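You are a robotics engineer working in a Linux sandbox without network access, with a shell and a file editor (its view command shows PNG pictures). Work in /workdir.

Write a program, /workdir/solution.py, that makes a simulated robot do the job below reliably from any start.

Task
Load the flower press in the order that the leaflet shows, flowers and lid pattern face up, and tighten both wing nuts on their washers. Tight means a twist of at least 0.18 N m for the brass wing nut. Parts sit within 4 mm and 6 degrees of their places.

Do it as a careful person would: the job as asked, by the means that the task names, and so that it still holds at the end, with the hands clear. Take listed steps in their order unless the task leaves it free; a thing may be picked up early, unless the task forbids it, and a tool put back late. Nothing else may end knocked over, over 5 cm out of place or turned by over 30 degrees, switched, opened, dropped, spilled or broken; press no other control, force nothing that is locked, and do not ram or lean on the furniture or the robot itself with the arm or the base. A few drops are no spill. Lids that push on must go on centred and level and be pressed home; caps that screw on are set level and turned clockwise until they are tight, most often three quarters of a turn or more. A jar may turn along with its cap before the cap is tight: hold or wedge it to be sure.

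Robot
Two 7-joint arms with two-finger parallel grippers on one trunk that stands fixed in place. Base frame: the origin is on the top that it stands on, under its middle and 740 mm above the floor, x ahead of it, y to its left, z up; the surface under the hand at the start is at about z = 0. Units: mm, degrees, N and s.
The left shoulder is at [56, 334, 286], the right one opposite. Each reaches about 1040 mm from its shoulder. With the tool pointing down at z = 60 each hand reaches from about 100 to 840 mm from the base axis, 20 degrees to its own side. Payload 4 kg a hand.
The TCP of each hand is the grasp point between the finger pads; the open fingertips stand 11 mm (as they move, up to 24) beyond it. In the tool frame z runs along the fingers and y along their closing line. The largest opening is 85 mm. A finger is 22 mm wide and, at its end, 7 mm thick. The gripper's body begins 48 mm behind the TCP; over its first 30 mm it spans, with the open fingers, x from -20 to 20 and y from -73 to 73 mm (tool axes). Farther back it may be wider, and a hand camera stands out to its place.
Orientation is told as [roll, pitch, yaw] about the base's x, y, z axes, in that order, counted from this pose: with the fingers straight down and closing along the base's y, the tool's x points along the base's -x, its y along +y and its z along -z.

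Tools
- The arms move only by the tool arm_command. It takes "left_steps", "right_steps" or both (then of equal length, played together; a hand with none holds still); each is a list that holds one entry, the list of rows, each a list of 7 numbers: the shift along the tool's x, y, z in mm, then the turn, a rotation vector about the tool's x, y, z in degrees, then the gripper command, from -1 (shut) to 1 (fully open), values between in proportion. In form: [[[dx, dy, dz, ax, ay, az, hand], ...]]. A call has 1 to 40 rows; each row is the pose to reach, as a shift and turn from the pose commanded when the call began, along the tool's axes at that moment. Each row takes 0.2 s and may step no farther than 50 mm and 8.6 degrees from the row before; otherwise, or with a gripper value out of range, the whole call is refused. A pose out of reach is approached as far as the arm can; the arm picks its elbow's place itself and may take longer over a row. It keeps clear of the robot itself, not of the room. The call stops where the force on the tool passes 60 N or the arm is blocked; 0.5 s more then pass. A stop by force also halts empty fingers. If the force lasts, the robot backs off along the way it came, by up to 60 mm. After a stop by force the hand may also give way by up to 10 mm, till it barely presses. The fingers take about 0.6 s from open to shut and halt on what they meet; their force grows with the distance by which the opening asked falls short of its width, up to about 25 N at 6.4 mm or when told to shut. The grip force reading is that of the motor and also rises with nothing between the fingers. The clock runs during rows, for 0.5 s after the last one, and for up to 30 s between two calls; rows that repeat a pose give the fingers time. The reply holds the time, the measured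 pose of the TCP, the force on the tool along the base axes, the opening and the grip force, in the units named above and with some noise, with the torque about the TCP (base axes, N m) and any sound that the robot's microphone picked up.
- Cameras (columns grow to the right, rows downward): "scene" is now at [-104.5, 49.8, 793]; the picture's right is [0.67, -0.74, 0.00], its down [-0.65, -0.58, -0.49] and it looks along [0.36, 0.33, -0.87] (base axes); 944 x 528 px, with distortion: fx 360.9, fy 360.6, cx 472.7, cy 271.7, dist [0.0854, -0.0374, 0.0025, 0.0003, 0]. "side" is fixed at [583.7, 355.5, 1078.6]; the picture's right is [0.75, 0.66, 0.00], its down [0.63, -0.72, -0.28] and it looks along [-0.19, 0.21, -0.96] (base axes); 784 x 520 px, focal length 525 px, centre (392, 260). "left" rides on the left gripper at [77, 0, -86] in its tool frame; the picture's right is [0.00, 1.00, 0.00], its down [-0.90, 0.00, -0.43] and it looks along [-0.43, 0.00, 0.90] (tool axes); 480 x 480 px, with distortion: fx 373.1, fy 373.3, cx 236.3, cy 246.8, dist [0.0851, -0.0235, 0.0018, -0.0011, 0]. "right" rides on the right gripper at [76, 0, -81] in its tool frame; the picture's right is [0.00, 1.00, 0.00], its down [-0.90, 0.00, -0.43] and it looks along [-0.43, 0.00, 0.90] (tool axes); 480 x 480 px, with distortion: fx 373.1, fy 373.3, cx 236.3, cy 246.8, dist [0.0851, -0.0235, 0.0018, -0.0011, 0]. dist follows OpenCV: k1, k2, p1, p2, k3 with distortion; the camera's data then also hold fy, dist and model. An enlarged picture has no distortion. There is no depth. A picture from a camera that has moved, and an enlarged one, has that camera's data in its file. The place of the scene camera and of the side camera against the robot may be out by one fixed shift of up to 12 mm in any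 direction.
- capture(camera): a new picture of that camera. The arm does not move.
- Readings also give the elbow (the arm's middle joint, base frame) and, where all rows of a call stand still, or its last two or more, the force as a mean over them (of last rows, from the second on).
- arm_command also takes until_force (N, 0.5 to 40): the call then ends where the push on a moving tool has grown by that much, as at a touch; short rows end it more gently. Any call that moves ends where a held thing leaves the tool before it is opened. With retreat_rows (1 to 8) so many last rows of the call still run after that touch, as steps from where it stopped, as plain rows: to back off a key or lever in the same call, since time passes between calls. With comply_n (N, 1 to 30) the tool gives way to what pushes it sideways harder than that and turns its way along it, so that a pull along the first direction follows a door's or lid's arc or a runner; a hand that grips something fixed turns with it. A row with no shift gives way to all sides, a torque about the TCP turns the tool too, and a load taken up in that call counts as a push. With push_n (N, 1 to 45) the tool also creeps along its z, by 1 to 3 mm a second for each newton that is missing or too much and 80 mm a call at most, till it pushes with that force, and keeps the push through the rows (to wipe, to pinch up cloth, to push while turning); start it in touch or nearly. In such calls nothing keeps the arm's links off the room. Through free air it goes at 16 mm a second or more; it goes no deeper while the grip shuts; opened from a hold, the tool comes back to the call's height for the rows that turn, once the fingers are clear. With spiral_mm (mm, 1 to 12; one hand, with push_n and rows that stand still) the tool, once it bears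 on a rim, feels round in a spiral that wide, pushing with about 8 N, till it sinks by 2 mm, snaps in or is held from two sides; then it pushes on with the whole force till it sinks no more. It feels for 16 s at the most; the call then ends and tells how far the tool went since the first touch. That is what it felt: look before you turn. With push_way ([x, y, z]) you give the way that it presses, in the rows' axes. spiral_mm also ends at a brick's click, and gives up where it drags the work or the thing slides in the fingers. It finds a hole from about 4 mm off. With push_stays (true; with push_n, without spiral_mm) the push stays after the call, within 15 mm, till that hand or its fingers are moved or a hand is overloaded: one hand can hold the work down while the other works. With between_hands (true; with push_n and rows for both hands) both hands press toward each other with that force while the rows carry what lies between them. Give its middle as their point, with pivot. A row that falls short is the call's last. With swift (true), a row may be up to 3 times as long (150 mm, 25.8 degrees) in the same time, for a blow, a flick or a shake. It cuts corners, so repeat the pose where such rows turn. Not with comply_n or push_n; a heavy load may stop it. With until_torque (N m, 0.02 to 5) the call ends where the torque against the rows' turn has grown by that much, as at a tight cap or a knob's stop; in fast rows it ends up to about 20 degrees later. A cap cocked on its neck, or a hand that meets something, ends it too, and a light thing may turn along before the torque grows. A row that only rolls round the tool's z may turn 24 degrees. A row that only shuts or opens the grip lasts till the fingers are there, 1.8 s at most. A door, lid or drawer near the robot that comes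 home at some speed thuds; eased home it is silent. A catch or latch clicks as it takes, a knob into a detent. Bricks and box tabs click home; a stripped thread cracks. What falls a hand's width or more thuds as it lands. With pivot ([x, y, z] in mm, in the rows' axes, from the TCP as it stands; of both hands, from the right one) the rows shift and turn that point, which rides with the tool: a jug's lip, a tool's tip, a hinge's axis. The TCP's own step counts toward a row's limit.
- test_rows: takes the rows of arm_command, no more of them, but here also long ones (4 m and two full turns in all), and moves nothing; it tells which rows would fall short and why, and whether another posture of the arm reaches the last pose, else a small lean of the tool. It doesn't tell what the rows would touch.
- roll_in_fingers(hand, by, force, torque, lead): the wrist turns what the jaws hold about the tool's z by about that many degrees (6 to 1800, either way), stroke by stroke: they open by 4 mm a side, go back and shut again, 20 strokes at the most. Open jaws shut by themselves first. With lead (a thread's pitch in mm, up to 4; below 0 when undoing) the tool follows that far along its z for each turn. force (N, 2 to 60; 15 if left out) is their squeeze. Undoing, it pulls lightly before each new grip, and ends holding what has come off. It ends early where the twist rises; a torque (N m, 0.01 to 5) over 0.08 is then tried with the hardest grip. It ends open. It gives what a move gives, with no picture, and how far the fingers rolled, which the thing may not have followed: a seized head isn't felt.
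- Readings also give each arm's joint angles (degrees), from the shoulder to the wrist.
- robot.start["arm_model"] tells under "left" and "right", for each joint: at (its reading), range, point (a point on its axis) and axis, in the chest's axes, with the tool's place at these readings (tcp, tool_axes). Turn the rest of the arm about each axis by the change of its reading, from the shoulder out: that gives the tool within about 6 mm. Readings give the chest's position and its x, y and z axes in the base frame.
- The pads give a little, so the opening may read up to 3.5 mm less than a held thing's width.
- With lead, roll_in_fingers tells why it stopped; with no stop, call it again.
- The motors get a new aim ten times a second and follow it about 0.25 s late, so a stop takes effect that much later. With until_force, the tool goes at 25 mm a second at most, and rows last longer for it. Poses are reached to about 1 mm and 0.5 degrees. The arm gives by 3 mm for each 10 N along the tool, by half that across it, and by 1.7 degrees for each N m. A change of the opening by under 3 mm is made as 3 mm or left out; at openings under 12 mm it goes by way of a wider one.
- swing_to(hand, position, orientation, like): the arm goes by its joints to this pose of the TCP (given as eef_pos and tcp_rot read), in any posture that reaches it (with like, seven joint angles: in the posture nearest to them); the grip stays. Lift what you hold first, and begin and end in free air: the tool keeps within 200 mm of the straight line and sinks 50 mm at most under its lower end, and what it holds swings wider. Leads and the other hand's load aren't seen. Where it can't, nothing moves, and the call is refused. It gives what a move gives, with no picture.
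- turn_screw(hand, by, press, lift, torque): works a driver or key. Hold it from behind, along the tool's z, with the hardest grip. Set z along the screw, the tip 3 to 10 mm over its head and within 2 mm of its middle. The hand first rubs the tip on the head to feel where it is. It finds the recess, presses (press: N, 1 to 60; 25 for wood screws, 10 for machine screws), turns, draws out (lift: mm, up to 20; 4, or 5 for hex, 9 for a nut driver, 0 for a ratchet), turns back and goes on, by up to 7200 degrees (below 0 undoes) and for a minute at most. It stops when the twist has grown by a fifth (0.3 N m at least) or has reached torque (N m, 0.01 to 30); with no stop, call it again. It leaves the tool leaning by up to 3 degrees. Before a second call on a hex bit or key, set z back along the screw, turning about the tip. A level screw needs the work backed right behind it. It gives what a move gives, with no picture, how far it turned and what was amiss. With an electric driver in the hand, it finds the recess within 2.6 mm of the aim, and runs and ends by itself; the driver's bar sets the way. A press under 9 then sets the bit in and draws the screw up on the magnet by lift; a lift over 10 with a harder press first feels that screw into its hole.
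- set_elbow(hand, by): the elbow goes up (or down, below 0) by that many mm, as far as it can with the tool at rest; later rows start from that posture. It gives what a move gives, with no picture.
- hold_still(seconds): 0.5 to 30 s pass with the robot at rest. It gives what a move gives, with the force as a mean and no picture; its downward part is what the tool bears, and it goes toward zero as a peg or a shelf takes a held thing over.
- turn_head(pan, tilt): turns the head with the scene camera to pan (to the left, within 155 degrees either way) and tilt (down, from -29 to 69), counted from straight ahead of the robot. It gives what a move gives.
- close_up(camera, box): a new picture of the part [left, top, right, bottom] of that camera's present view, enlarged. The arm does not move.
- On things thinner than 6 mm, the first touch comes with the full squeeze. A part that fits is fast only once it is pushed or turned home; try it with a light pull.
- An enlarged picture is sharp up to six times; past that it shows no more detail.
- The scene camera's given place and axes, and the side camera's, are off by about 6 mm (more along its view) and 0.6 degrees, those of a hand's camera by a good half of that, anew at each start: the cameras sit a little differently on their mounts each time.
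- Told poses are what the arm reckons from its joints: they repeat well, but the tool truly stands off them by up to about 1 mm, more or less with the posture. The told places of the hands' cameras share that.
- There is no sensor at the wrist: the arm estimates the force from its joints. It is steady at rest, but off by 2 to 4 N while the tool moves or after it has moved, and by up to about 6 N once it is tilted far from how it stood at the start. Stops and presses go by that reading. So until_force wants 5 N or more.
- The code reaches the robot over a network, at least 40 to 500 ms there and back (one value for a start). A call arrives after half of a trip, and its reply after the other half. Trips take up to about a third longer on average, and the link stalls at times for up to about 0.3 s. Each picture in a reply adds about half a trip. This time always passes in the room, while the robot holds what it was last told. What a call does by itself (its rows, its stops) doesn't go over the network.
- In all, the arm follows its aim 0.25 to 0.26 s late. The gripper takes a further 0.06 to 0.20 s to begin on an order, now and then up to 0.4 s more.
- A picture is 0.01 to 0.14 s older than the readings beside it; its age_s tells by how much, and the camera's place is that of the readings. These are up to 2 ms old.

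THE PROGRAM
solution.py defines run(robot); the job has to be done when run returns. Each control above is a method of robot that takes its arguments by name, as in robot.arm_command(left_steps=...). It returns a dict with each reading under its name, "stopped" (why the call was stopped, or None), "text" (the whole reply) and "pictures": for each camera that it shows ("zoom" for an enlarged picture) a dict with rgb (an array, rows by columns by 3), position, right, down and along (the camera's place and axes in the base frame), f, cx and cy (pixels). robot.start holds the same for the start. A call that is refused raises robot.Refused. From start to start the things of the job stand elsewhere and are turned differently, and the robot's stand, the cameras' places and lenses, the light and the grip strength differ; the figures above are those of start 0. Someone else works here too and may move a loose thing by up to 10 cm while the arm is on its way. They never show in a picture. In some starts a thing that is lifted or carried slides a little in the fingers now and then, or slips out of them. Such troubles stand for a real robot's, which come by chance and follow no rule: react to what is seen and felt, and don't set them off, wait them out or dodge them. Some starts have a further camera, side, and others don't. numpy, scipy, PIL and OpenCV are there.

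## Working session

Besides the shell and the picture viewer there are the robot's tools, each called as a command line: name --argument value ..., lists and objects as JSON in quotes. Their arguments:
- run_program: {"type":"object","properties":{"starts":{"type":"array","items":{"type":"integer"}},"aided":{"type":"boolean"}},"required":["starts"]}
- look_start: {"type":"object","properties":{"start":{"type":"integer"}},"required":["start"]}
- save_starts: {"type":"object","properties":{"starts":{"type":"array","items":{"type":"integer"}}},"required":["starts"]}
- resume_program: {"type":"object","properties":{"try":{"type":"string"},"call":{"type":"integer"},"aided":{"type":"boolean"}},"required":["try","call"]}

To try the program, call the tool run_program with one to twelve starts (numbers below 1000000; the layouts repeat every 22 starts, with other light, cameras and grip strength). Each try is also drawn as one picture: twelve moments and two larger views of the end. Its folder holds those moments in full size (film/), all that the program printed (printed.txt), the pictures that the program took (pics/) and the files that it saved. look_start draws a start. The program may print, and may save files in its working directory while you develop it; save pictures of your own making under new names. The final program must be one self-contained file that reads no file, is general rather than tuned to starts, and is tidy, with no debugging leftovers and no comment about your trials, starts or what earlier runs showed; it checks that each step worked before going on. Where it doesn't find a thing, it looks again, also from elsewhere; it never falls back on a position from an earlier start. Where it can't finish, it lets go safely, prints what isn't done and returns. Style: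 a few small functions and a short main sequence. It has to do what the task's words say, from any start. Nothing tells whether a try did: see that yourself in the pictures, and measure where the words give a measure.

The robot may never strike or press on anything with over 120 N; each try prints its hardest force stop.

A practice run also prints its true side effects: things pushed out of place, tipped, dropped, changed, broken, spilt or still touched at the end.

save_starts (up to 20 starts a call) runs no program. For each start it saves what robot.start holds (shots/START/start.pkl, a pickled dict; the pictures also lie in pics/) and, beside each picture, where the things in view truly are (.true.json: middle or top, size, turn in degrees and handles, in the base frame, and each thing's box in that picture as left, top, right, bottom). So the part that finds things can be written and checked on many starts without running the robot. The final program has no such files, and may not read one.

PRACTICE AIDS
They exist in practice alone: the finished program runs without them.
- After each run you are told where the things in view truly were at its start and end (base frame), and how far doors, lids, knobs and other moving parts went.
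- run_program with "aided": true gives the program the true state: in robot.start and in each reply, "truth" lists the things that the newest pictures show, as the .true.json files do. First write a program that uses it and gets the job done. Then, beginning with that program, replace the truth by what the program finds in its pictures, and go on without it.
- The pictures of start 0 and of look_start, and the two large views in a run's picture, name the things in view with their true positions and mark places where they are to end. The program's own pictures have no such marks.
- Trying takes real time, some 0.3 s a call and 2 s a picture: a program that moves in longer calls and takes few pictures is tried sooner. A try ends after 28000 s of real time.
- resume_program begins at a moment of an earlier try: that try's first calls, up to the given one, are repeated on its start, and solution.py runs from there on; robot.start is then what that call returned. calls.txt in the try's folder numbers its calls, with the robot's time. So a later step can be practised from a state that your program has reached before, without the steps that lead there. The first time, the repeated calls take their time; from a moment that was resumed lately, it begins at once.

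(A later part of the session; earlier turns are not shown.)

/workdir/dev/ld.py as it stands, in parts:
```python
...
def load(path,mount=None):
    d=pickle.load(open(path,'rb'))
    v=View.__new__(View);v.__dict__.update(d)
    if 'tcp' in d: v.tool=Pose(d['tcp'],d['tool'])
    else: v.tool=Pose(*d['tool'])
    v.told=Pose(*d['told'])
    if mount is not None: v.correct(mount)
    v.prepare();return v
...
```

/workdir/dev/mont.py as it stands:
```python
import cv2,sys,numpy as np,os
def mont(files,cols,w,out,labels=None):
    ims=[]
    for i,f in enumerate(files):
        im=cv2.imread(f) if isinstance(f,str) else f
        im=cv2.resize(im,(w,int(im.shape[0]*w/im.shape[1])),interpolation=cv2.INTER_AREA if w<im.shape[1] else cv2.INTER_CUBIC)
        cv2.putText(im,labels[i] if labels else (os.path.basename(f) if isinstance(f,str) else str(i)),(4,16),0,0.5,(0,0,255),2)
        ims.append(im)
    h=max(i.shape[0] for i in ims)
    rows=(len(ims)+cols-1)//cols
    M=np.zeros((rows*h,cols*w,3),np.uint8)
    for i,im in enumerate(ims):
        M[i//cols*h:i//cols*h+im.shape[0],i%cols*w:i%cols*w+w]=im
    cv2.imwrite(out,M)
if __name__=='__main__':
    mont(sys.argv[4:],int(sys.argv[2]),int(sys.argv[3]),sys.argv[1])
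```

View /workdir/runs/032_start9/film.png

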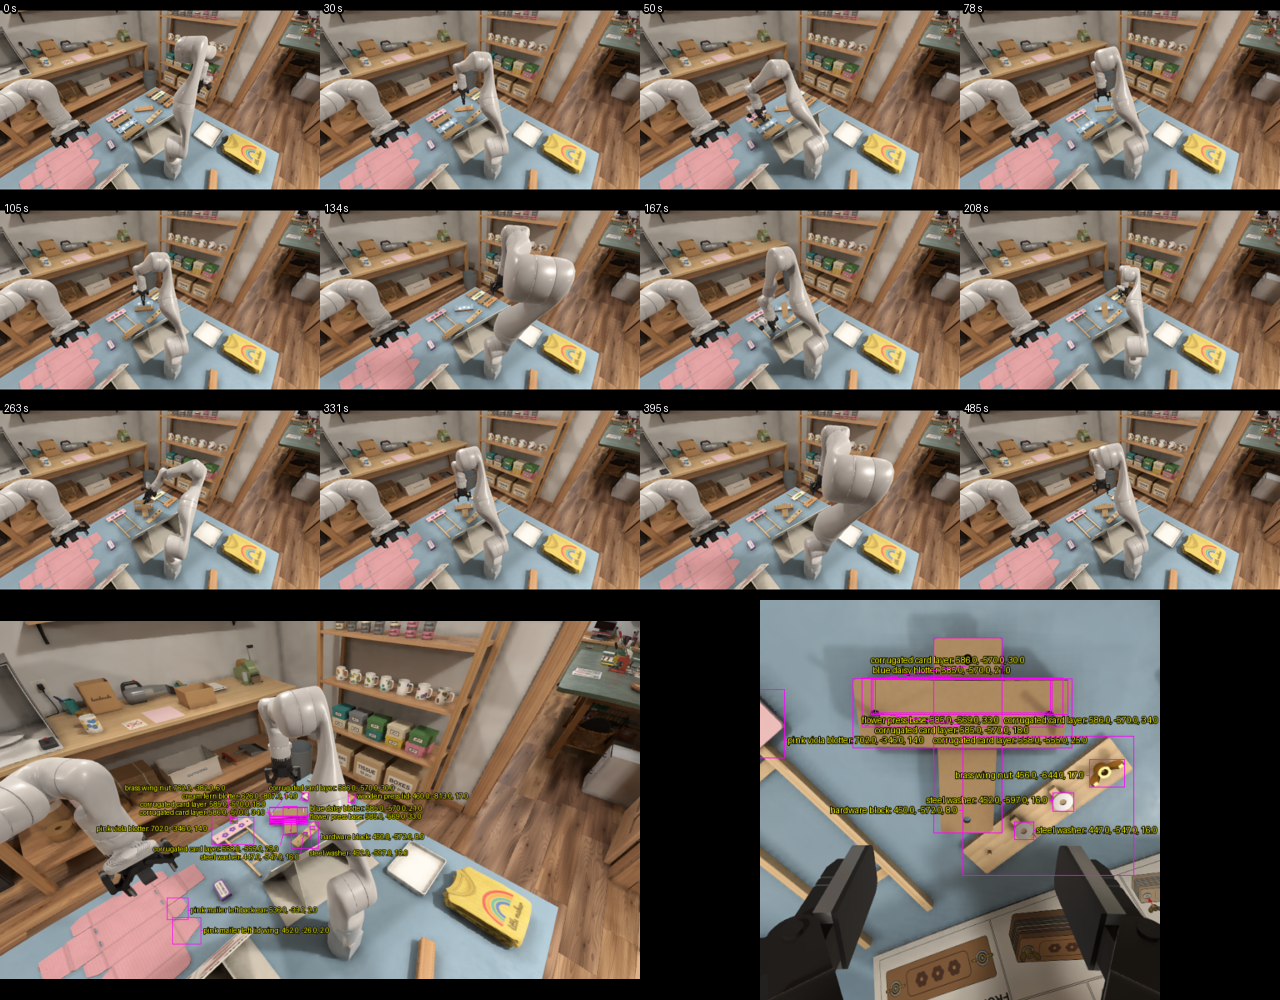

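View /workdir/runs/032_start12/film.png

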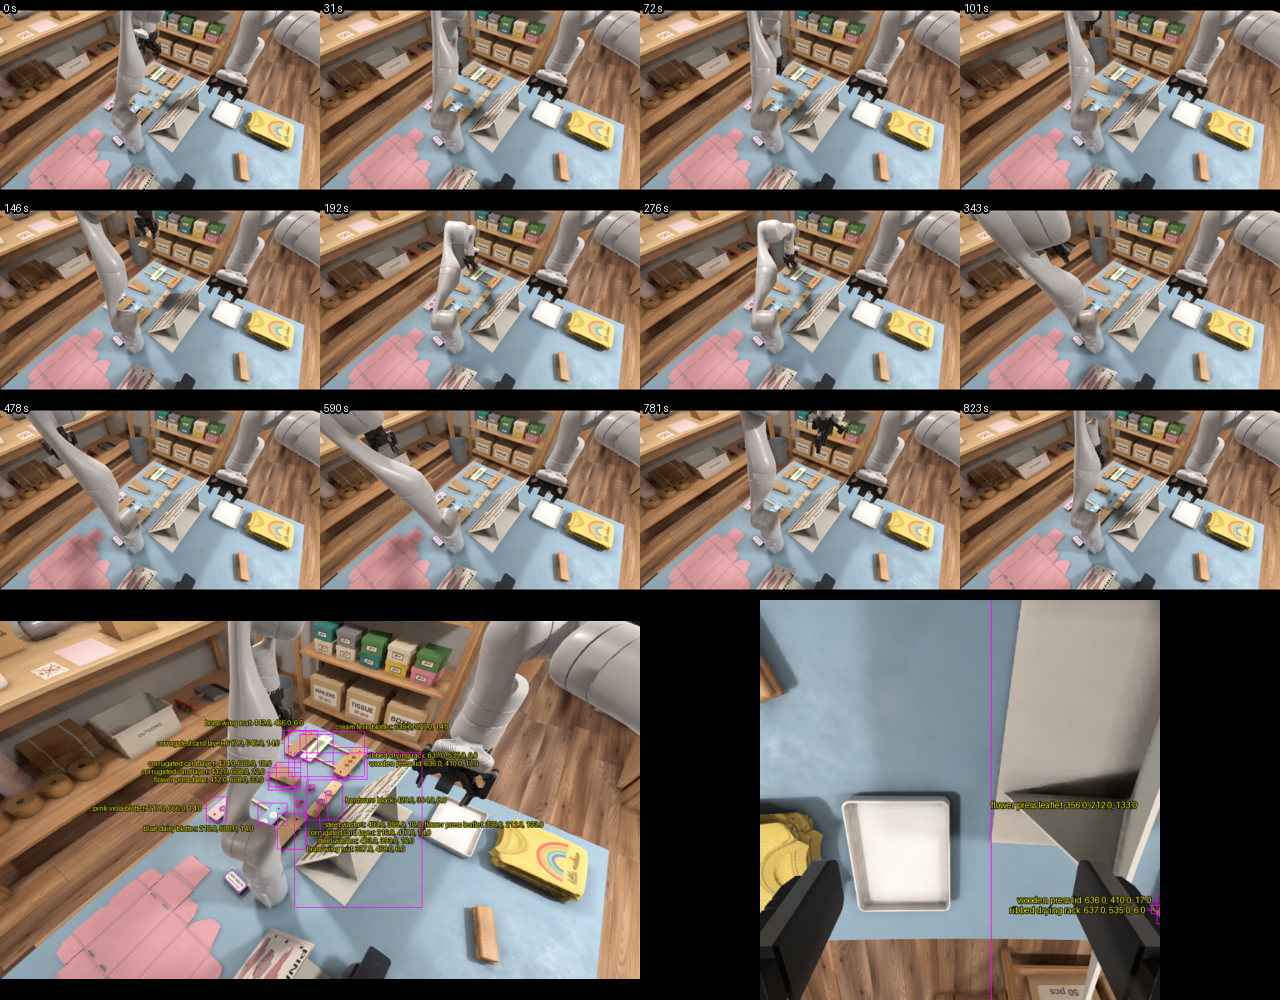

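```bash
cd /workdir; grep -n -B3 -A22 -m1 TROUBLE runs/032_start12/log.txt | cut -c1-170; grep -n TROUBLE runs/032_start12/log.txt | cut -c1-150 | tail -4; grep -n -B6 'held thing' runs/032_start12/log.txt | tail -7 | cut -c1-170
```

```text
25-held [-0.7   0.16  0.01] ypr[-0.04  0.06  0.21] 1.0 0.51 53.9 0 0
26-top [412.12 608.28  15.46] ypr[97.74  0.    0.  ] s0.99/0.40
27-bolts [411.78 608.32  -0.17] ypr[97.76  0.    0.  ] s0.00/0.00 [np.float64(0.85), np.float64(0.91)] 146.34
28:TROUBLE the arm was stopped or lost its load on the way 64.2 stopped in row 14 (left hand): the held thing left the tool; the commanded pose is now the measured one
29-top [411.93 607.86  15.36] ypr[97.75  0.    0.  ] s0.56/1.00
30-  board card [433.87 608.59  19.98] ypr[81.34  0.53  2.94] s0.98/1.00 0.33 True
31-  board card [636.92 658.72  17.04] ypr[-0.23  0.18  0.11] s0.95/1.00 0.29 True
32-  board card [433.79 608.52  19.25] ypr[81.48 -0.06  1.03] s0.92/1.00 0.48 False
33-top [433.65 608.74  19.61] ypr[81.48  0.    0.  ] s0.98/1.00
34-bolts [431.71 610.16   4.1 ] ypr[81.72  0.    0.  ] s0.00/0.00 [np.float64(0.9), np.float64(0.09)] 146.46
35-  board card [216.01 416.64  15.88] ypr[-0.15 -0.35  0.38] s0.95/1.00 0.3 True
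36-  board viola [217.04 665.64  15.32] ypr[-0.18  0.17  1.6 ] s1.00/1.00 0.33 True
37-  board card [216.83 582.81  16.62] ypr[-0.2   0.5  -0.05] s0.98/1.00 0.41 True
38-  board daisy [216.41 499.72  14.75] ypr[-0.23 -0.06 -0.25] s1.00/1.00 0.29 True
39-  board lid [635.66 409.48  23.98] ypr[-0.17  0.55  0.53] s1.00/1.00 0.41 True
40-  board viola [216.12 665.98  15.92] ypr[-0.11 -0.25 -0.25] s1.00/0.89 0.35 True
41-  board card [637.35 659.65  16.34] ypr[-0.37 -0.21  0.51] s0.97/1.00 0.3 True
42-  board fern [637.03 576.34  16.58] ypr[-0.43 -0.67  1.26] s1.00/1.00 0.35 True
43-  board fern [637.03 576.34  16.58] ypr[-0.43 -0.67  1.25] s1.00/1.00 0.34 True
44-  board daisy [216.84 500.04  15.88] ypr[-0.26 -0.56  0.37] s1.00/1.00 0.34 True
45-  board card [216.92 582.98  16.54] ypr[-0.38 -0.59  0.29] s1.00/1.00 0.24 True
46-  board card [216.38 417.25  16.84] ypr[-0.16 -0.5  -0.38] s0.96/1.00 0.36 True
47-TROUBLE not all that is needed can be seen 118.1 None
48-layer card [637.41 659.86  16.68] ypr[-0.31 -0.18 -0.06] s0.98/1.00 card 0 180
49-133s at grip [637.4 660.1  30.5] [179.5   0.    0. ] err [-0.22  0.23 -0.32] gap 71.9 F [-0.8 -1.6  1.6] T [0.17 0.07 0.06] q [-34  65 -12  50  12  66  24]  
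50-135s gripped [637.6 660.2  31. ] [180.   0.   0.] err [-0.02  0.33  0.18] gap 53.9 F [-0.1 -2.   1.1] T [0.22 0.15 0.06] q [-34  65 -12  50  12  66  24]  
179:TROUBLE not all that is needed can be seen 604.7 None
185:TROUBLE the arm was stopped or lost its load on the way 644.8 stopped in row 6 (left hand): the held thing left the tool; the commanded pose is no
203:TROUBLE not all that is needed can be seen 692.4 None
256:TROUBLE not all that is needed can be seen 817.8 None
179-TROUBLE not all that is needed can be seen 604.7 None
180-layer card [217.66 582.59  16.48] ypr[-0.17  0.13 -0.08] s0.98/1.00 card 12 0
181-620s at grip [221.2 582.5  31.4] [-0.2 12.1  0.2] err [-0.61 -0.51 -0.06] gap 72.8 F [-1.3  0.4  1.8] T [-0.04 -0.21  0.12] q [ -48   35    1  127   19   28 -149]  
182-621s gripped [221.7 582.   31.5] [-0.2 12.1  0.3] err [-0.11 -1.01  0.04] gap 53.9 F [-1.5  1.   0.6] T [-0.14 -0.17  0.08] q [ -48   34    1  127   19   28 -149]  
183-held [ 0.44 -0.72  0.23] ypr[-0.02 -0.07  0.14] 1.0 0.47 53.9 0 7
184-top [412.16 607.71  15.31] ypr[97.79  0.    0.  ] s0.60/0.47
185:TROUBLE the arm was stopped or lost its load on the way 644.8 stopped in row 6 (left hand): the held thing left the tool; the commanded pose is now the measured one
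```

```bash
cd /workdir; for s in 2 3 4; do echo == $s; grep -n -A400 'DONE load layer 8' runs/032_start$s/log.txt | grep -E 'part\?|again|TROUBLE|DONE' | cut -c1-120 | awk '/part\?/{n++; if(n>3) next} !/part\?/{n=0} {print}' | head -30; done
```

```text
== 2
180:DONE load layer 8 (lid) 516.8
181-part? [446.35 582.34  58.6 ] [446.13 582.45  62.81] ypr[ 0.88 -3.01 -4.54] s0.35/1.00
182-part? [419.59 582.34  58.6 ] [446.13 582.45  62.81] ypr[ 0.88 -3.01 -4.54] s0.35/1.00
183-part? [391.94 581.45  58.6 ] [446.13 582.45  62.81] ypr[ 0.88 -3.01 -4.54] s0.35/1.00
192-again [401.83 387.95  16.25] ypr[0. 0. 0.] s0.97/1.00
208-DONE fit the first washer 568.6
209-part? [446.19 582.31  58.6 ] [446.22 582.38  62.97] ypr[-1.16 -9.3  -5.19] s0.34/1.00
210-part? [419.43 582.31  58.6 ] [419.51 581.82  61.33] ypr[ 0.49 -5.3  -5.66] s0.35/1.00
211-part? [391.77 581.42  58.6 ] [419.51 581.82  61.33] ypr[ 0.49 -5.3  -5.66] s0.35/1.00
224-again [452.17 387.58  15.3 ] ypr[0. 0. 0.] s0.99/1.00
240-DONE fit the second washer 630.1
241-part? [439.83 656.78   7.  ] [435.62 659.01   5.8 ] ypr[60.93 -1.94 95.08] s1.00/1.00
242-again [435.66 659.41   6.31] ypr[60.57  1.06 95.79] s0.97/1.00
278-DONE set on the first wing nut 782.9
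356-DONE tighten the first wing nut 1004.4
357-part? [376.86 474.22   7.  ] [377.71 464.12   5.89] ypr[-174.66   -3.96  119.26] s0.82/1.00
358-again [378.71 464.92   8.77] ypr[-173.69   -3.03   96.09] s1.00/1.00
363-TROUBLE the fingers closed on nothing 1032.6 None
366-part? [326.69 510.02   7.  ] [324.22 499.59   3.59] ypr[171.81  -5.12 115.51] s0.87/1.00
367-again [325.31 500.82   9.04] ypr[173.16   0.9   94.38] s1.00/1.00
394-DONE set on the second wing nut 1150.5
503-DONE tighten the second wing nut 1404.3
== 3
192:DONE load layer 8 (lid) 515.9
193-part? [404.58 473.25  58.6 ] [405.11 473.1   63.06] ypr[ 1.22  4.85 -1.18] s0.34/1.00
194-part? [431.34 475.92  58.6 ] [431.75 475.53  61.93] ypr[ 0.13  0.15 -4.43] s0.35/1.00
195-part? [458.11 478.6   58.6 ] [431.75 475.53  61.93] ypr[ 0.13  0.15 -4.43] s0.35/1.00
197-again [394.6  401.91  16.63] ypr[0. 0. 0.] s1.00/1.00
213-DONE fit the first washer 556.5
214-part? [404.19 473.01  58.6 ] [405.16 472.71  63.38] ypr[  1.53   7.64 -10.35] s0.34/1.00
215-part? [430.95 475.68  58.6 ] [431.87 475.26  61.87] ypr[-1.26 -1.86 -7.39] s0.35/1.00
216-part? [458.61 478.36  58.6 ] [431.87 475.26  61.87] ypr[-1.26 -1.86 -7.39] s0.35/1.00
218-again [444.73 401.55  16.21] ypr[0. 0. 0.] s1.00/1.00
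234-DONE fit the second washer 596.2
235-part? [405.24 373.67   7.  ] [406.85 365.02  14.42] ypr[-177.01   -6.13  118.  ] s0.58/0.94
236-part? [336.5  623.39   7.  ] [325.43 629.96 -22.15] ypr[124.34  11.26  97.81] s0.76/0.65
237-part? [490.84 266.45   7.  ] [325.43 629.96 -22.15] ypr[124.34  11.26  97.81] s0.76/0.65
238-again [331.25 622.72   5.97] ypr[120.83   3.19  93.42] s1.00/1.00
266-DONE set on the first wing nut 704.6
309-DONE tighten the first wing nut 871.2
310-part? [405.38 373.54   7.  ] [406.39 366.29  19.72] ypr[172.27 -18.28 116.22] s0.61/1.00
311-part? [490.79 266.32   7.  ] [406.39 366.29  19.72] ypr[172.27 -18.28 116.22] s0.61/1.00
312-part? [390.59 157.12   7.  ] [406.39 366.29  19.72] ypr[172.27 -18.28 116.22] s0.61/1.00
313-again [405.92 364.85  13.76] ypr[-178.42    1.13  110.64] s0.93/1.00
339-TROUBLE the fingers closed on nothing 984.8 None
344-part? [447.2  473.63  58.6 ] [447.43 473.95  54.86] ypr[61.16 -0.14 -0.42] s0.94/1.00
345-again [448.02 474.17  54.14] ypr[61.14 -0.04  0.46] s0.93/1.00
369-DONE set on the second wing nut 1085.5
447-DONE tighten the second wing nut 1307.1
== 4
202:DONE load layer 8 (lid) 581.4
203-part? [386.   487.86  58.6 ] [386.26 487.51  62.41] ypr[-1.12  5.37  1.97] s0.34/1.00
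204-part? [413.65 486.08  58.6 ] [412.96 486.05  61.14] ypr[-1.13  1.15  4.21] s0.34/1.00
205-part? [440.42 484.3   58.6 ] [412.96 486.05  61.14] ypr[-1.13  1.15  4.21] s0.34/1.00
207-again [443.57 413.21  18.14] ypr[0. 0. 0.] s0.88/1.00
223-DONE fit the first washer 622.8
224-part? [385.98 489.62  58.6 ] [386.24 489.37  61.55] ypr[ 0.29  5.31 -7.88] s0.33/1.00
225-part? [412.74 487.84  58.6 ] [412.94 487.76  61.3 ] ypr[ 1.28  4.02 -5.26] s0.34/1.00
226-part? [439.5  486.05  58.6 ] [412.94 487.76  61.3 ] ypr[ 1.28  4.02 -5.26] s0.34/1.00
228-again [393.26 414.96  17.62] ypr[0. 0. 0.] s1.00/1.00
244-DONE fit the second washer 662.1
245-part? [445.74 573.66   7.  ] [441.37 572.28   3.25] ypr[103.28  -7.74  93.37] s0.85/1.00
246-again [440.7  569.58  -3.08] ypr[102.42   7.    97.45] s0.94/1.00
283-DONE set on the first wing nut 793.1
392-DONE tighten the first wing nut 1029.9
393-part? [383.19 626.81   7.  ] [388.61 635.3    0.73] ypr[-37.02  17.28  97.28] s0.88/1.00
394-again [388.78 634.15   5.5 ] ypr[-38.74  -0.59  95.6 ] s0.92/1.00
421-DONE set on the second wing nut 1138.3
530-DONE tighten the second wing nut 1374.5
```

```bash
cd /workdir; for s in 2 3 4; do echo == $s; grep -n -B7 -A4 -m1 'TROUBLE not all' runs/032_start$s/log.txt | cut -c1-130; grep -n 'TROUBLE not all' runs/032_start$s/log.txt;  done; echo; sed -n 358,364p runs/032_start2/log.txt | cut -c1-190; sed -n 313,340p runs/032_start3/log.txt | cut -c1-190
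```

```text
== 2
142-  board card [ 30.47 810.01  66.39] ypr[ 0.83  1.97 -0.46] s0.90/0.80 0.17 False
143-  board lid [664.77 397.77  23.62] ypr[3.22 0.8  1.66] s1.00/1.00 0.41 True
144-  board card [427.3  394.62 -29.95] ypr[-0.31  1.5  -1.41] s0.92/1.00 0.35 False
145-  board None [-188.29  671.61   58.71] ypr[ 0.21 -1.47 -2.69] s0.91/0.84 0.15 False
146-  board None [-188.24  671.62   58.77] ypr[ 0.22 -1.48 -2.65] s0.91/0.84 0.15 False
147-  board lid [664.41 399.29  23.94] ypr[ 3.03 -0.47 -2.09] s1.00/1.00 0.52 True
148-  board lid [664.41 399.29  23.94] ypr[ 3.03 -0.47 -2.09] s1.00/1.00 0.52 True
149:TROUBLE not all that is needed can be seen 401.6 None
150-top [418.54 581.1   42.88] ypr[0.59 0.   0.  ] s0.98/1.00
151-bolts [418.59 581.27  -0.27] ypr[0.62 0.   0.  ] s0.00/0.00 [np.float64(0.92), np.float64(0.92)] 145.75
152-ON? card card [-0.05 -0.12  0.56] 0.99
153-DONE load layer 7 (card) 411.6
149:TROUBLE not all that is needed can be seen 401.6 None
176:TROUBLE not all that is needed can be seen 507.1 None
== 3
151-  board card [433.17 474.08  43.15] ypr[ 5.16 -0.75  0.63] s0.96/1.00 0.72 False
152-  board lid [661.75 420.09  23.89] ypr[4.88 0.57 0.07] s1.00/1.00 0.45 True
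153-  board lid [663.09 419.22  22.33] ypr[ 4.91  0.26 -0.39] s1.00/0.87 0.46 True
154-  board lid [663.09 419.22  22.35] ypr[ 4.91  0.27 -0.39] s1.00/0.87 0.46 True
155-  board card [825.84 664.76  85.84] ypr[-0.23 -0.02 -0.09] s0.89/1.00 0.25 False
156-  board card [432.92 473.02  45.43] ypr[ 5.06 -0.47  0.17] s0.98/0.85 0.44 False
157-  board card [432.93 473.03  45.39] ypr[ 5.06 -0.45  0.2 ] s0.98/0.85 0.44 False
158:TROUBLE not all that is needed can be seen 398.7 None
159-top [433.22 473.91  42.88] ypr[5.61 0.   0.  ] s0.92/1.00
160-bolts [432.2  474.37  -0.21] ypr[5.28 0.   0.  ] s0.00/0.00 [np.float64(0.95), np.float64(0.92)] 145.82
161-ON? card card [ 0.98 -0.27  0.32] 0.78
162-  board lid [662.02 419.88  23.77] ypr[ 4.9   0.47 -0.02] s1.00/1.00 0.39 True
158:TROUBLE not all that is needed can be seen 398.7 None
172:TROUBLE not all that is needed can be seen 469.4 None
== 4
161-ON? lid lid [-0.16  0.69  0.  ] 0.78
162-  board lid [413.91 485.32  57.7 ] ypr[175.99   2.59  -0.26] s1.00/1.00 0.57 False
163-  board lid [413.87 485.35  57.44] ypr[176.01   2.48  -0.37] s1.00/1.00 0.58 False
164-  board card [ 115.79 1081.68   61.06] ypr[-0.15 -0.09 -0.04] s0.87/0.88 0.41 False
165-  board lid [413.84 486.51  53.95] ypr[176.5   -0.65  -2.12] s1.00/1.00 0.71 False
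166-  board lid [413.84 486.51  53.95] ypr[176.5   -0.65  -2.12] s1.00/1.00 0.71 False
167-  board card [408.24 412.6  -42.2 ] ypr[-0.96  0.21  7.3 ] s0.89/1.00 0.31 False
168:TROUBLE not all that is needed can be seen 400.9 None
169-top [392.25 507.2    7.61] ypr[176.44   0.     0.  ] s0.87/1.00
170-bolts [392.25 507.2    0.  ] ypr[176.44   0.     0.  ] s0.00/0.00 [0.0, 0.0] 146.0
171-  board lid [413.03 485.88  53.46] ypr[176.3    0.75  -2.96] s0.95/1.00 0.61 False
172-  board lid [413.03 485.88  53.46] ypr[176.3    0.75  -2.95] s0.95/1.00 0.61 False
168:TROUBLE not all that is needed can be seen 400.9 None
182:TROUBLE not all that is needed can be seen 466.4 None
190:TROUBLE not all that is needed can be seen 520.1 None
198:TROUBLE not all that is needed can be seen 571.5 None

again [378.71 464.92   8.77] ypr[-173.69   -3.03   96.09] s1.00/1.00
twist 0
nut [378.15 465.27   6.79] ypr[-173.21    0.41   95.44] s0.97/1.00
1029s at grip [377.3 477.3  24.4] [-83.1   0.1   0.2] err [ 1.17 -0.2  -0.03] gap 44.8 F [-0.6 -2.4 -0.2] T [ 0.44 -0.05  0.14] q [-13  36  17 126 -27  22 -45]  
1031s gripped [377.2 477.3  24.3] [-83.1   0.    0.2] err [ 1.07 -0.2  -0.13] gap 0.0 F [-0.6 -2.6 -0.3] T [ 0.46 -0.05  0.14] q [-13  36  17 126 -27  22 -45]  
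TROUBLE the fingers closed on nothing 1032.6 None
top [419.85 579.84  52.6 ] ypr[-1.26  0.    0.  ] s0.96/1.00
again [405.92 364.85  13.76] ypr[-178.42    1.13  110.64] s0.93/1.00
twist 0
nut [406.39 364.69   6.68] ypr[-178.51   -0.05   78.58] s0.92/1.00
897s touched [407.2 377.2  29.8] [-88.4   0.1   0.1] err [0. 0. 0.] gap 44.9 F [ 0.9 -2.9  0.5] T [0.43 0.12 0.01] q [  6  35  19 125 -28  24 -56] stopped in row 7 (left hand): the force on 
898s at grip [407.  377.2  29.8] [-88.4   0.1   0.1] err [-0.2  0.  -0.6] gap 44.9 F [ 1.1 -3.   0.6] T [0.44 0.14 0.01] q [  6  35  19 125 -28  24 -56]  
900s gripped [407.2 377.4  31.4] [-88.3   0.1   0. ] err [0.  0.2 1. ] gap 33.5 F [ 0.1 -3.2  4. ] T [0.4  0.18 0.02] q [  6  35  20 125 -28  24 -56]  
top [431.7  473.04  52.49] ypr[4.57 0.   0.  ] s0.96/1.00
908s set down [447.1 477.8  84. ] [-79.8  -0.1   0. ] err [-0.55 -0.25 -0.64] gap 33.5 F [ 1.  -1.5  0. ] T [0.3  0.14 0.05] q [ -1  34  29 111 -24  41 -56]  
nut [449.55 474.84  63.16] ypr[-160.4    -0.06  117.28] s1.00/1.00
twist 0
nut [449.33 474.97  63.04] ypr[-160.21    0.76  117.24] s1.00/1.00
920s at grip [445.5 484.8  76.4] [-70.   -0.1  -0.1] err [-0.14  0.08 -0.21] gap 45.6 F [ 0.8 -2.4  0.7] T [0.47 0.08 0.2 ] q [ -1  35  31 112 -27  40 -62]  
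922s gripped [445.5 484.8  76.6] [-70.   -0.1  -0. ] err [-0.14  0.08 -0.01] gap 34.1 F [ 0.5 -2.5  1. ] T [0.49 0.06 0.2 ] q [ -1  35  31 112 -27  40 -62]  
top [431.71 472.98  52.49] ypr[4.57 0.   0.  ] s0.97/1.00
933s set down [449.5 469.5  79.2] [-60.   25.    0.1] err [-0.03  0.01 -0.01] gap 34.1 F [ 2.7 -2.   1.5] T [0.28 0.29 0.2 ] q [  10   40   20  104   13   48 -123]  
nut [451.14 466.39  60.3 ] ypr[-149.96   -1.56   95.35] s1.00/1.00
nut [450.79 466.75  60.08] ypr[-149.5     0.82   95.58] s0.96/1.00
954s at grip [437.9 488.4  76.4] [120.6  50.1   0. ] err [-0.09 -0.09 -0.35] gap 45.6 F [-0.1  2.1 -0.1] T [-0.25  0.02  0.2 ] q [-71  52 -24 106 144 -51 -39]  
956s gripped [437.6 488.4  76.5] [120.2  50.    0. ] err [-0.39 -0.09 -0.25] gap 34.1 F [-0.8  0.8  0.4] T [-0.05 -0.14  0.32] q [-71  52 -25 106 145 -51 -40]  
held [ 0.53  0.55 -0.02] ypr[ 0.93 -0.03 -0.15] 0.95 0.86 34.1 0 0
966s set down [460.4 466.4  81. ] [150.4 -35.4   0. ] err [0.24 0.01 0.04] gap 34.1 F [ 2.1 -2.6 -1.9] T [0.58 0.38 0.08] q [  23   62   54   83  161  -78 -120]  
nut [447.59 473.71  53.26] ypr[61.06  0.03  0.28] s0.92/1.00
twist 0
nut [447.7  473.9   52.88] ypr[61.32  0.25 -0.11] s0.94/1.00
982s at grip [455.3 468.2 123.9] [-93.  -12.4   0.5] err [0. 0. 0.] gap 44.9 F [ 2.6 -2.4 -0.9] T [ 0.44  0.29 -0.1 ] q [  16   80  108  104  105 -117 -175]  OOR
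983s gripped [455.4 468.1 123.9] [-93.  -12.4   0.5] err [ 0.1 -0.1  0. ] gap 0.0 F [ 2.8 -2.6 -0.8] T [ 0.47  0.31 -0.1 ] q [  16   80  108  104  105 -117 -175]  
TROUBLE the fingers closed on nothing 984.8 None
top [432.62 463.47  52.49] ypr[4.68 0.   0.  ] s0.61/0.99
```

```bash
cd /workdir; cp -r src old/src_ctx5a
grep -h '^ON?' runs/032_start{1,2,3,4,10,11}/log.txt | awk '$NF<0.86' | head -20; grep -h 'WASHER ON' runs/032*/log.txt | awk '{print $NF}' | tr '\n' ' '; echo; grep -h 'NUT ON' runs/032*/log.txt | grep -o 's[01]\.[0-9]*' | tr '\n' ' '; echo; grep -h ' down ' runs/032_start{1,2,3,4,10,11}/log.txt | grep -v 'set down' | grep -o 'err \[[^]]*\]' | tr -d '[]' | awk '{print $4}' | sort -n | tail -5
cat dev/ld.py; python - <<'E'
import pickle,glob,numpy as np
for f in sorted(glob.glob('shots/*/start.pkl'),key=lambda f:int(f.split('/')[1])):
    d=pickle.load(open(f,'rb')); side='left' if d['pictures']['scene']['along'][1]>0 else 'right'
    q=np.round(d[side+'_joint angles']).astype(int)
    if q[1]<8 or abs(q[2])>60 or q[5]<20: print(f.split('/')[1],side,q)
print(d['arm_model']['left']['range'])
E
```

```text
ON? lid lid [ 0.62 -0.83  0.22] 0.58
ON? card card [ 0.88 -0.15  0.16] 0.76
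ON? card card [ 0.98 -0.27  0.32] 0.78
ON? card card [ 0.92 -0.52  0.41] 0.8
ON? lid lid [-0.16  0.69  0.  ] 0.78
ON? lid lid [-0.21  0.43 -0.  ] 0.76
ON? lid lid [-0.18  0.59  0.09] 0.74
ON? lid lid [-0.14  0.64 -0.05] 0.76
ON? lid lid [-0.19  0.64  0.09] 0.8
0.91 0.91 0.89 0.91 0.91 0.93 0.91 0.92 0.89 0.9 0.89 0.91 
s0.95 s0.95 s0.95 s0.95 s0.95 s0.96 s0.96 s0.96 s0.96 s0.95 s0.96 s0.96 s0.96 s0.96 s0.95 s0.91 s0.93 s0.95 s0.95 s0.96 s0.96 s0.40 s0.95 s0.95 s0.96 s0.95 s0.95 s0.96 s0.35 s0.95 s0.95 s0.94 s0.94 s0.95 s0.96 s0.93 s0.94 s0.96 
0.23
0.25
0.27
0.31
0.41
import sys,glob,pickle,numpy as np,cv2,os,time
sys.path.insert(0,'/workdir/dev')
from mont import mont
np.set_printoptions(precision=2,suppress=True,linewidth=200)
for _f in sorted(glob.glob('/workdir/src/*.py')): exec(compile(open(_f).read(),_f,'exec'))
def log(*a): print(*a)
def load(path,mount=None):
    d=pickle.load(open(path,'rb'))
    v=View.__new__(View);v.__dict__.update(d)
    if 'tcp' in d: v.tool=Pose(d['tcp'],d['tool'])
    else: v.tool=Pose(*d['tool'])
    v.told=Pose(*d['told'])
    if mount is not None: v.correct(mount)
    v.prepare();return v
def bgr(v): return np.ascontiguousarray(v.rgb[:,:,::-1])
def draw(v,shape,pose,im=None,col=(0,255,0),up=1):
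    if im is None:
        im=bgr(v);im[v.clear==0]=im[v.clear==0]//4*3+np.array([0,0,40],np.uint8)
        im=cv2.resize(im,None,fx=up,fy=up,interpolation=cv2.INTER_CUBIC)
    if pose is not None:
        pts,_=shape.edges(v,pose)
        for u in ((v.project(pose.at(pts))+.5)*up-.5).round().astype(int):
            if 0<=u[0]<im.shape[1] and 0<=u[1]<im.shape[0]: im[u[1],u[0]]=col
    return im
def ps(p): return f'{p.place} ypr{angles_of(p.axes@DOWNWARD)} s{p.support:.2f}/{p.seen:.2f}'
0 left [ -49    5   26   94   -2   82 -105]
7 left [ -56    5   18   94   -2   81 -106]
8 left [  -5    7   27   94   -3   80 -148]
31 right [-42  35 -71  85  33  84 150]
32 left [ -51    6   24  100   -3   75 -105]
35 left [-71   6  20  98  -2  77 -88]
38 right [-43  42 -77  91  42  80 143]
53 right [-39  34 -63  91  31  74 152]
81 right [131 -46  95  94  46  83 139]
125 right [-40  34 -66  89  32  78 151]
[[-175.0, 175.0], [-126.0, 126.0], [-175.0, 175.0], [2.0, 145.0], [-175.0, 175.0], [-117.0, 117.0], [-175.0, 175.0]]
```

```bash
cd /workdir; cat > /tmp/e1.py <<'E'
exec(open('dev/ed.py').read())
A,B,C,D,E_,F,G,H,Z=[f'src/{n}.py' for n in 'a_core b_fit c_boards d_bench e_layers f_small g_washers h_nuts z_main'.split()]
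import inspect;print(inspect.getsource(sub) if False else open('dev/ed.py').read())
E
python /tmp/e1.py; cat dev/mk.py; grep -n 'slid_to\|ground_point' src/*.py | cut -c1-150
```

```text
def sub(f,a,b):
    s=open('/workdir/src/'+f).read(); assert s.count(a)==1,(f,a[:60],s.count(a)); open('/workdir/src/'+f,'w').write(s.replace(a,b))
def between(f,a,b,new):
    "replace from the start of a up to (not including) b"
    s=open('/workdir/src/'+f).read(); assert s.count(a)==1,(f,a,s.count(a)); i=s.index(a); j=s.index(b,i+len(a)) if b else len(s)
    open('/workdir/src/'+f,'w').write(s[:i]+new+s[j:])

import sys,glob
src=''.join(open(f).read() for f in sorted(glob.glob('/workdir/src/*.py')))+open('/workdir/dev/dbg.py').read()
if len(sys.argv)>2:
    txt=open(f'/workdir/runs/{sys.argv[2]}/ck_{sys.argv[3]}.txt').read()
    src+='STATE='+txt+'\n'
    import numpy as np
    t=eval(txt)['time']
    calls=[l.split() for l in open(f'/workdir/runs/{sys.argv[2]}/calls.txt') if l[0].isdigit()]
    c=[l for l in calls if l[3]=='hold_still' and abs(float(l[1])-t)<0.6]
    print('resume at',c)
if sys.argv[1]!='-': src+=open(f'/workdir/dev/{sys.argv[1]}.py').read()
open('/workdir/solution.py','w').write(src)
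src/f_small.py:20:def ground_point(view, pixel, height):
src/f_small.py:26:def slid_to(view, point, height):
src/f_small.py:33:    spots = seek(view, WASHER, [Pose(ground_point(view, (240, 200), RIB))], 330, 1.0)
src/f_small.py:50:    centre = ground_point(view, (240, 200), 7)
src/f_small.py:73:    on_lid = slid_to(view, spot, bench.top + 6)
src/g_washers.py:9:    under = slid_to(view, washer.place, RIB) + UP * (DECK - RIB)
src/h_nuts.py:9:    return Pose(slid_to(view, nut.place, nut.place[2] + drop), nut.axes) if abs(drop) < 3 else nut
```

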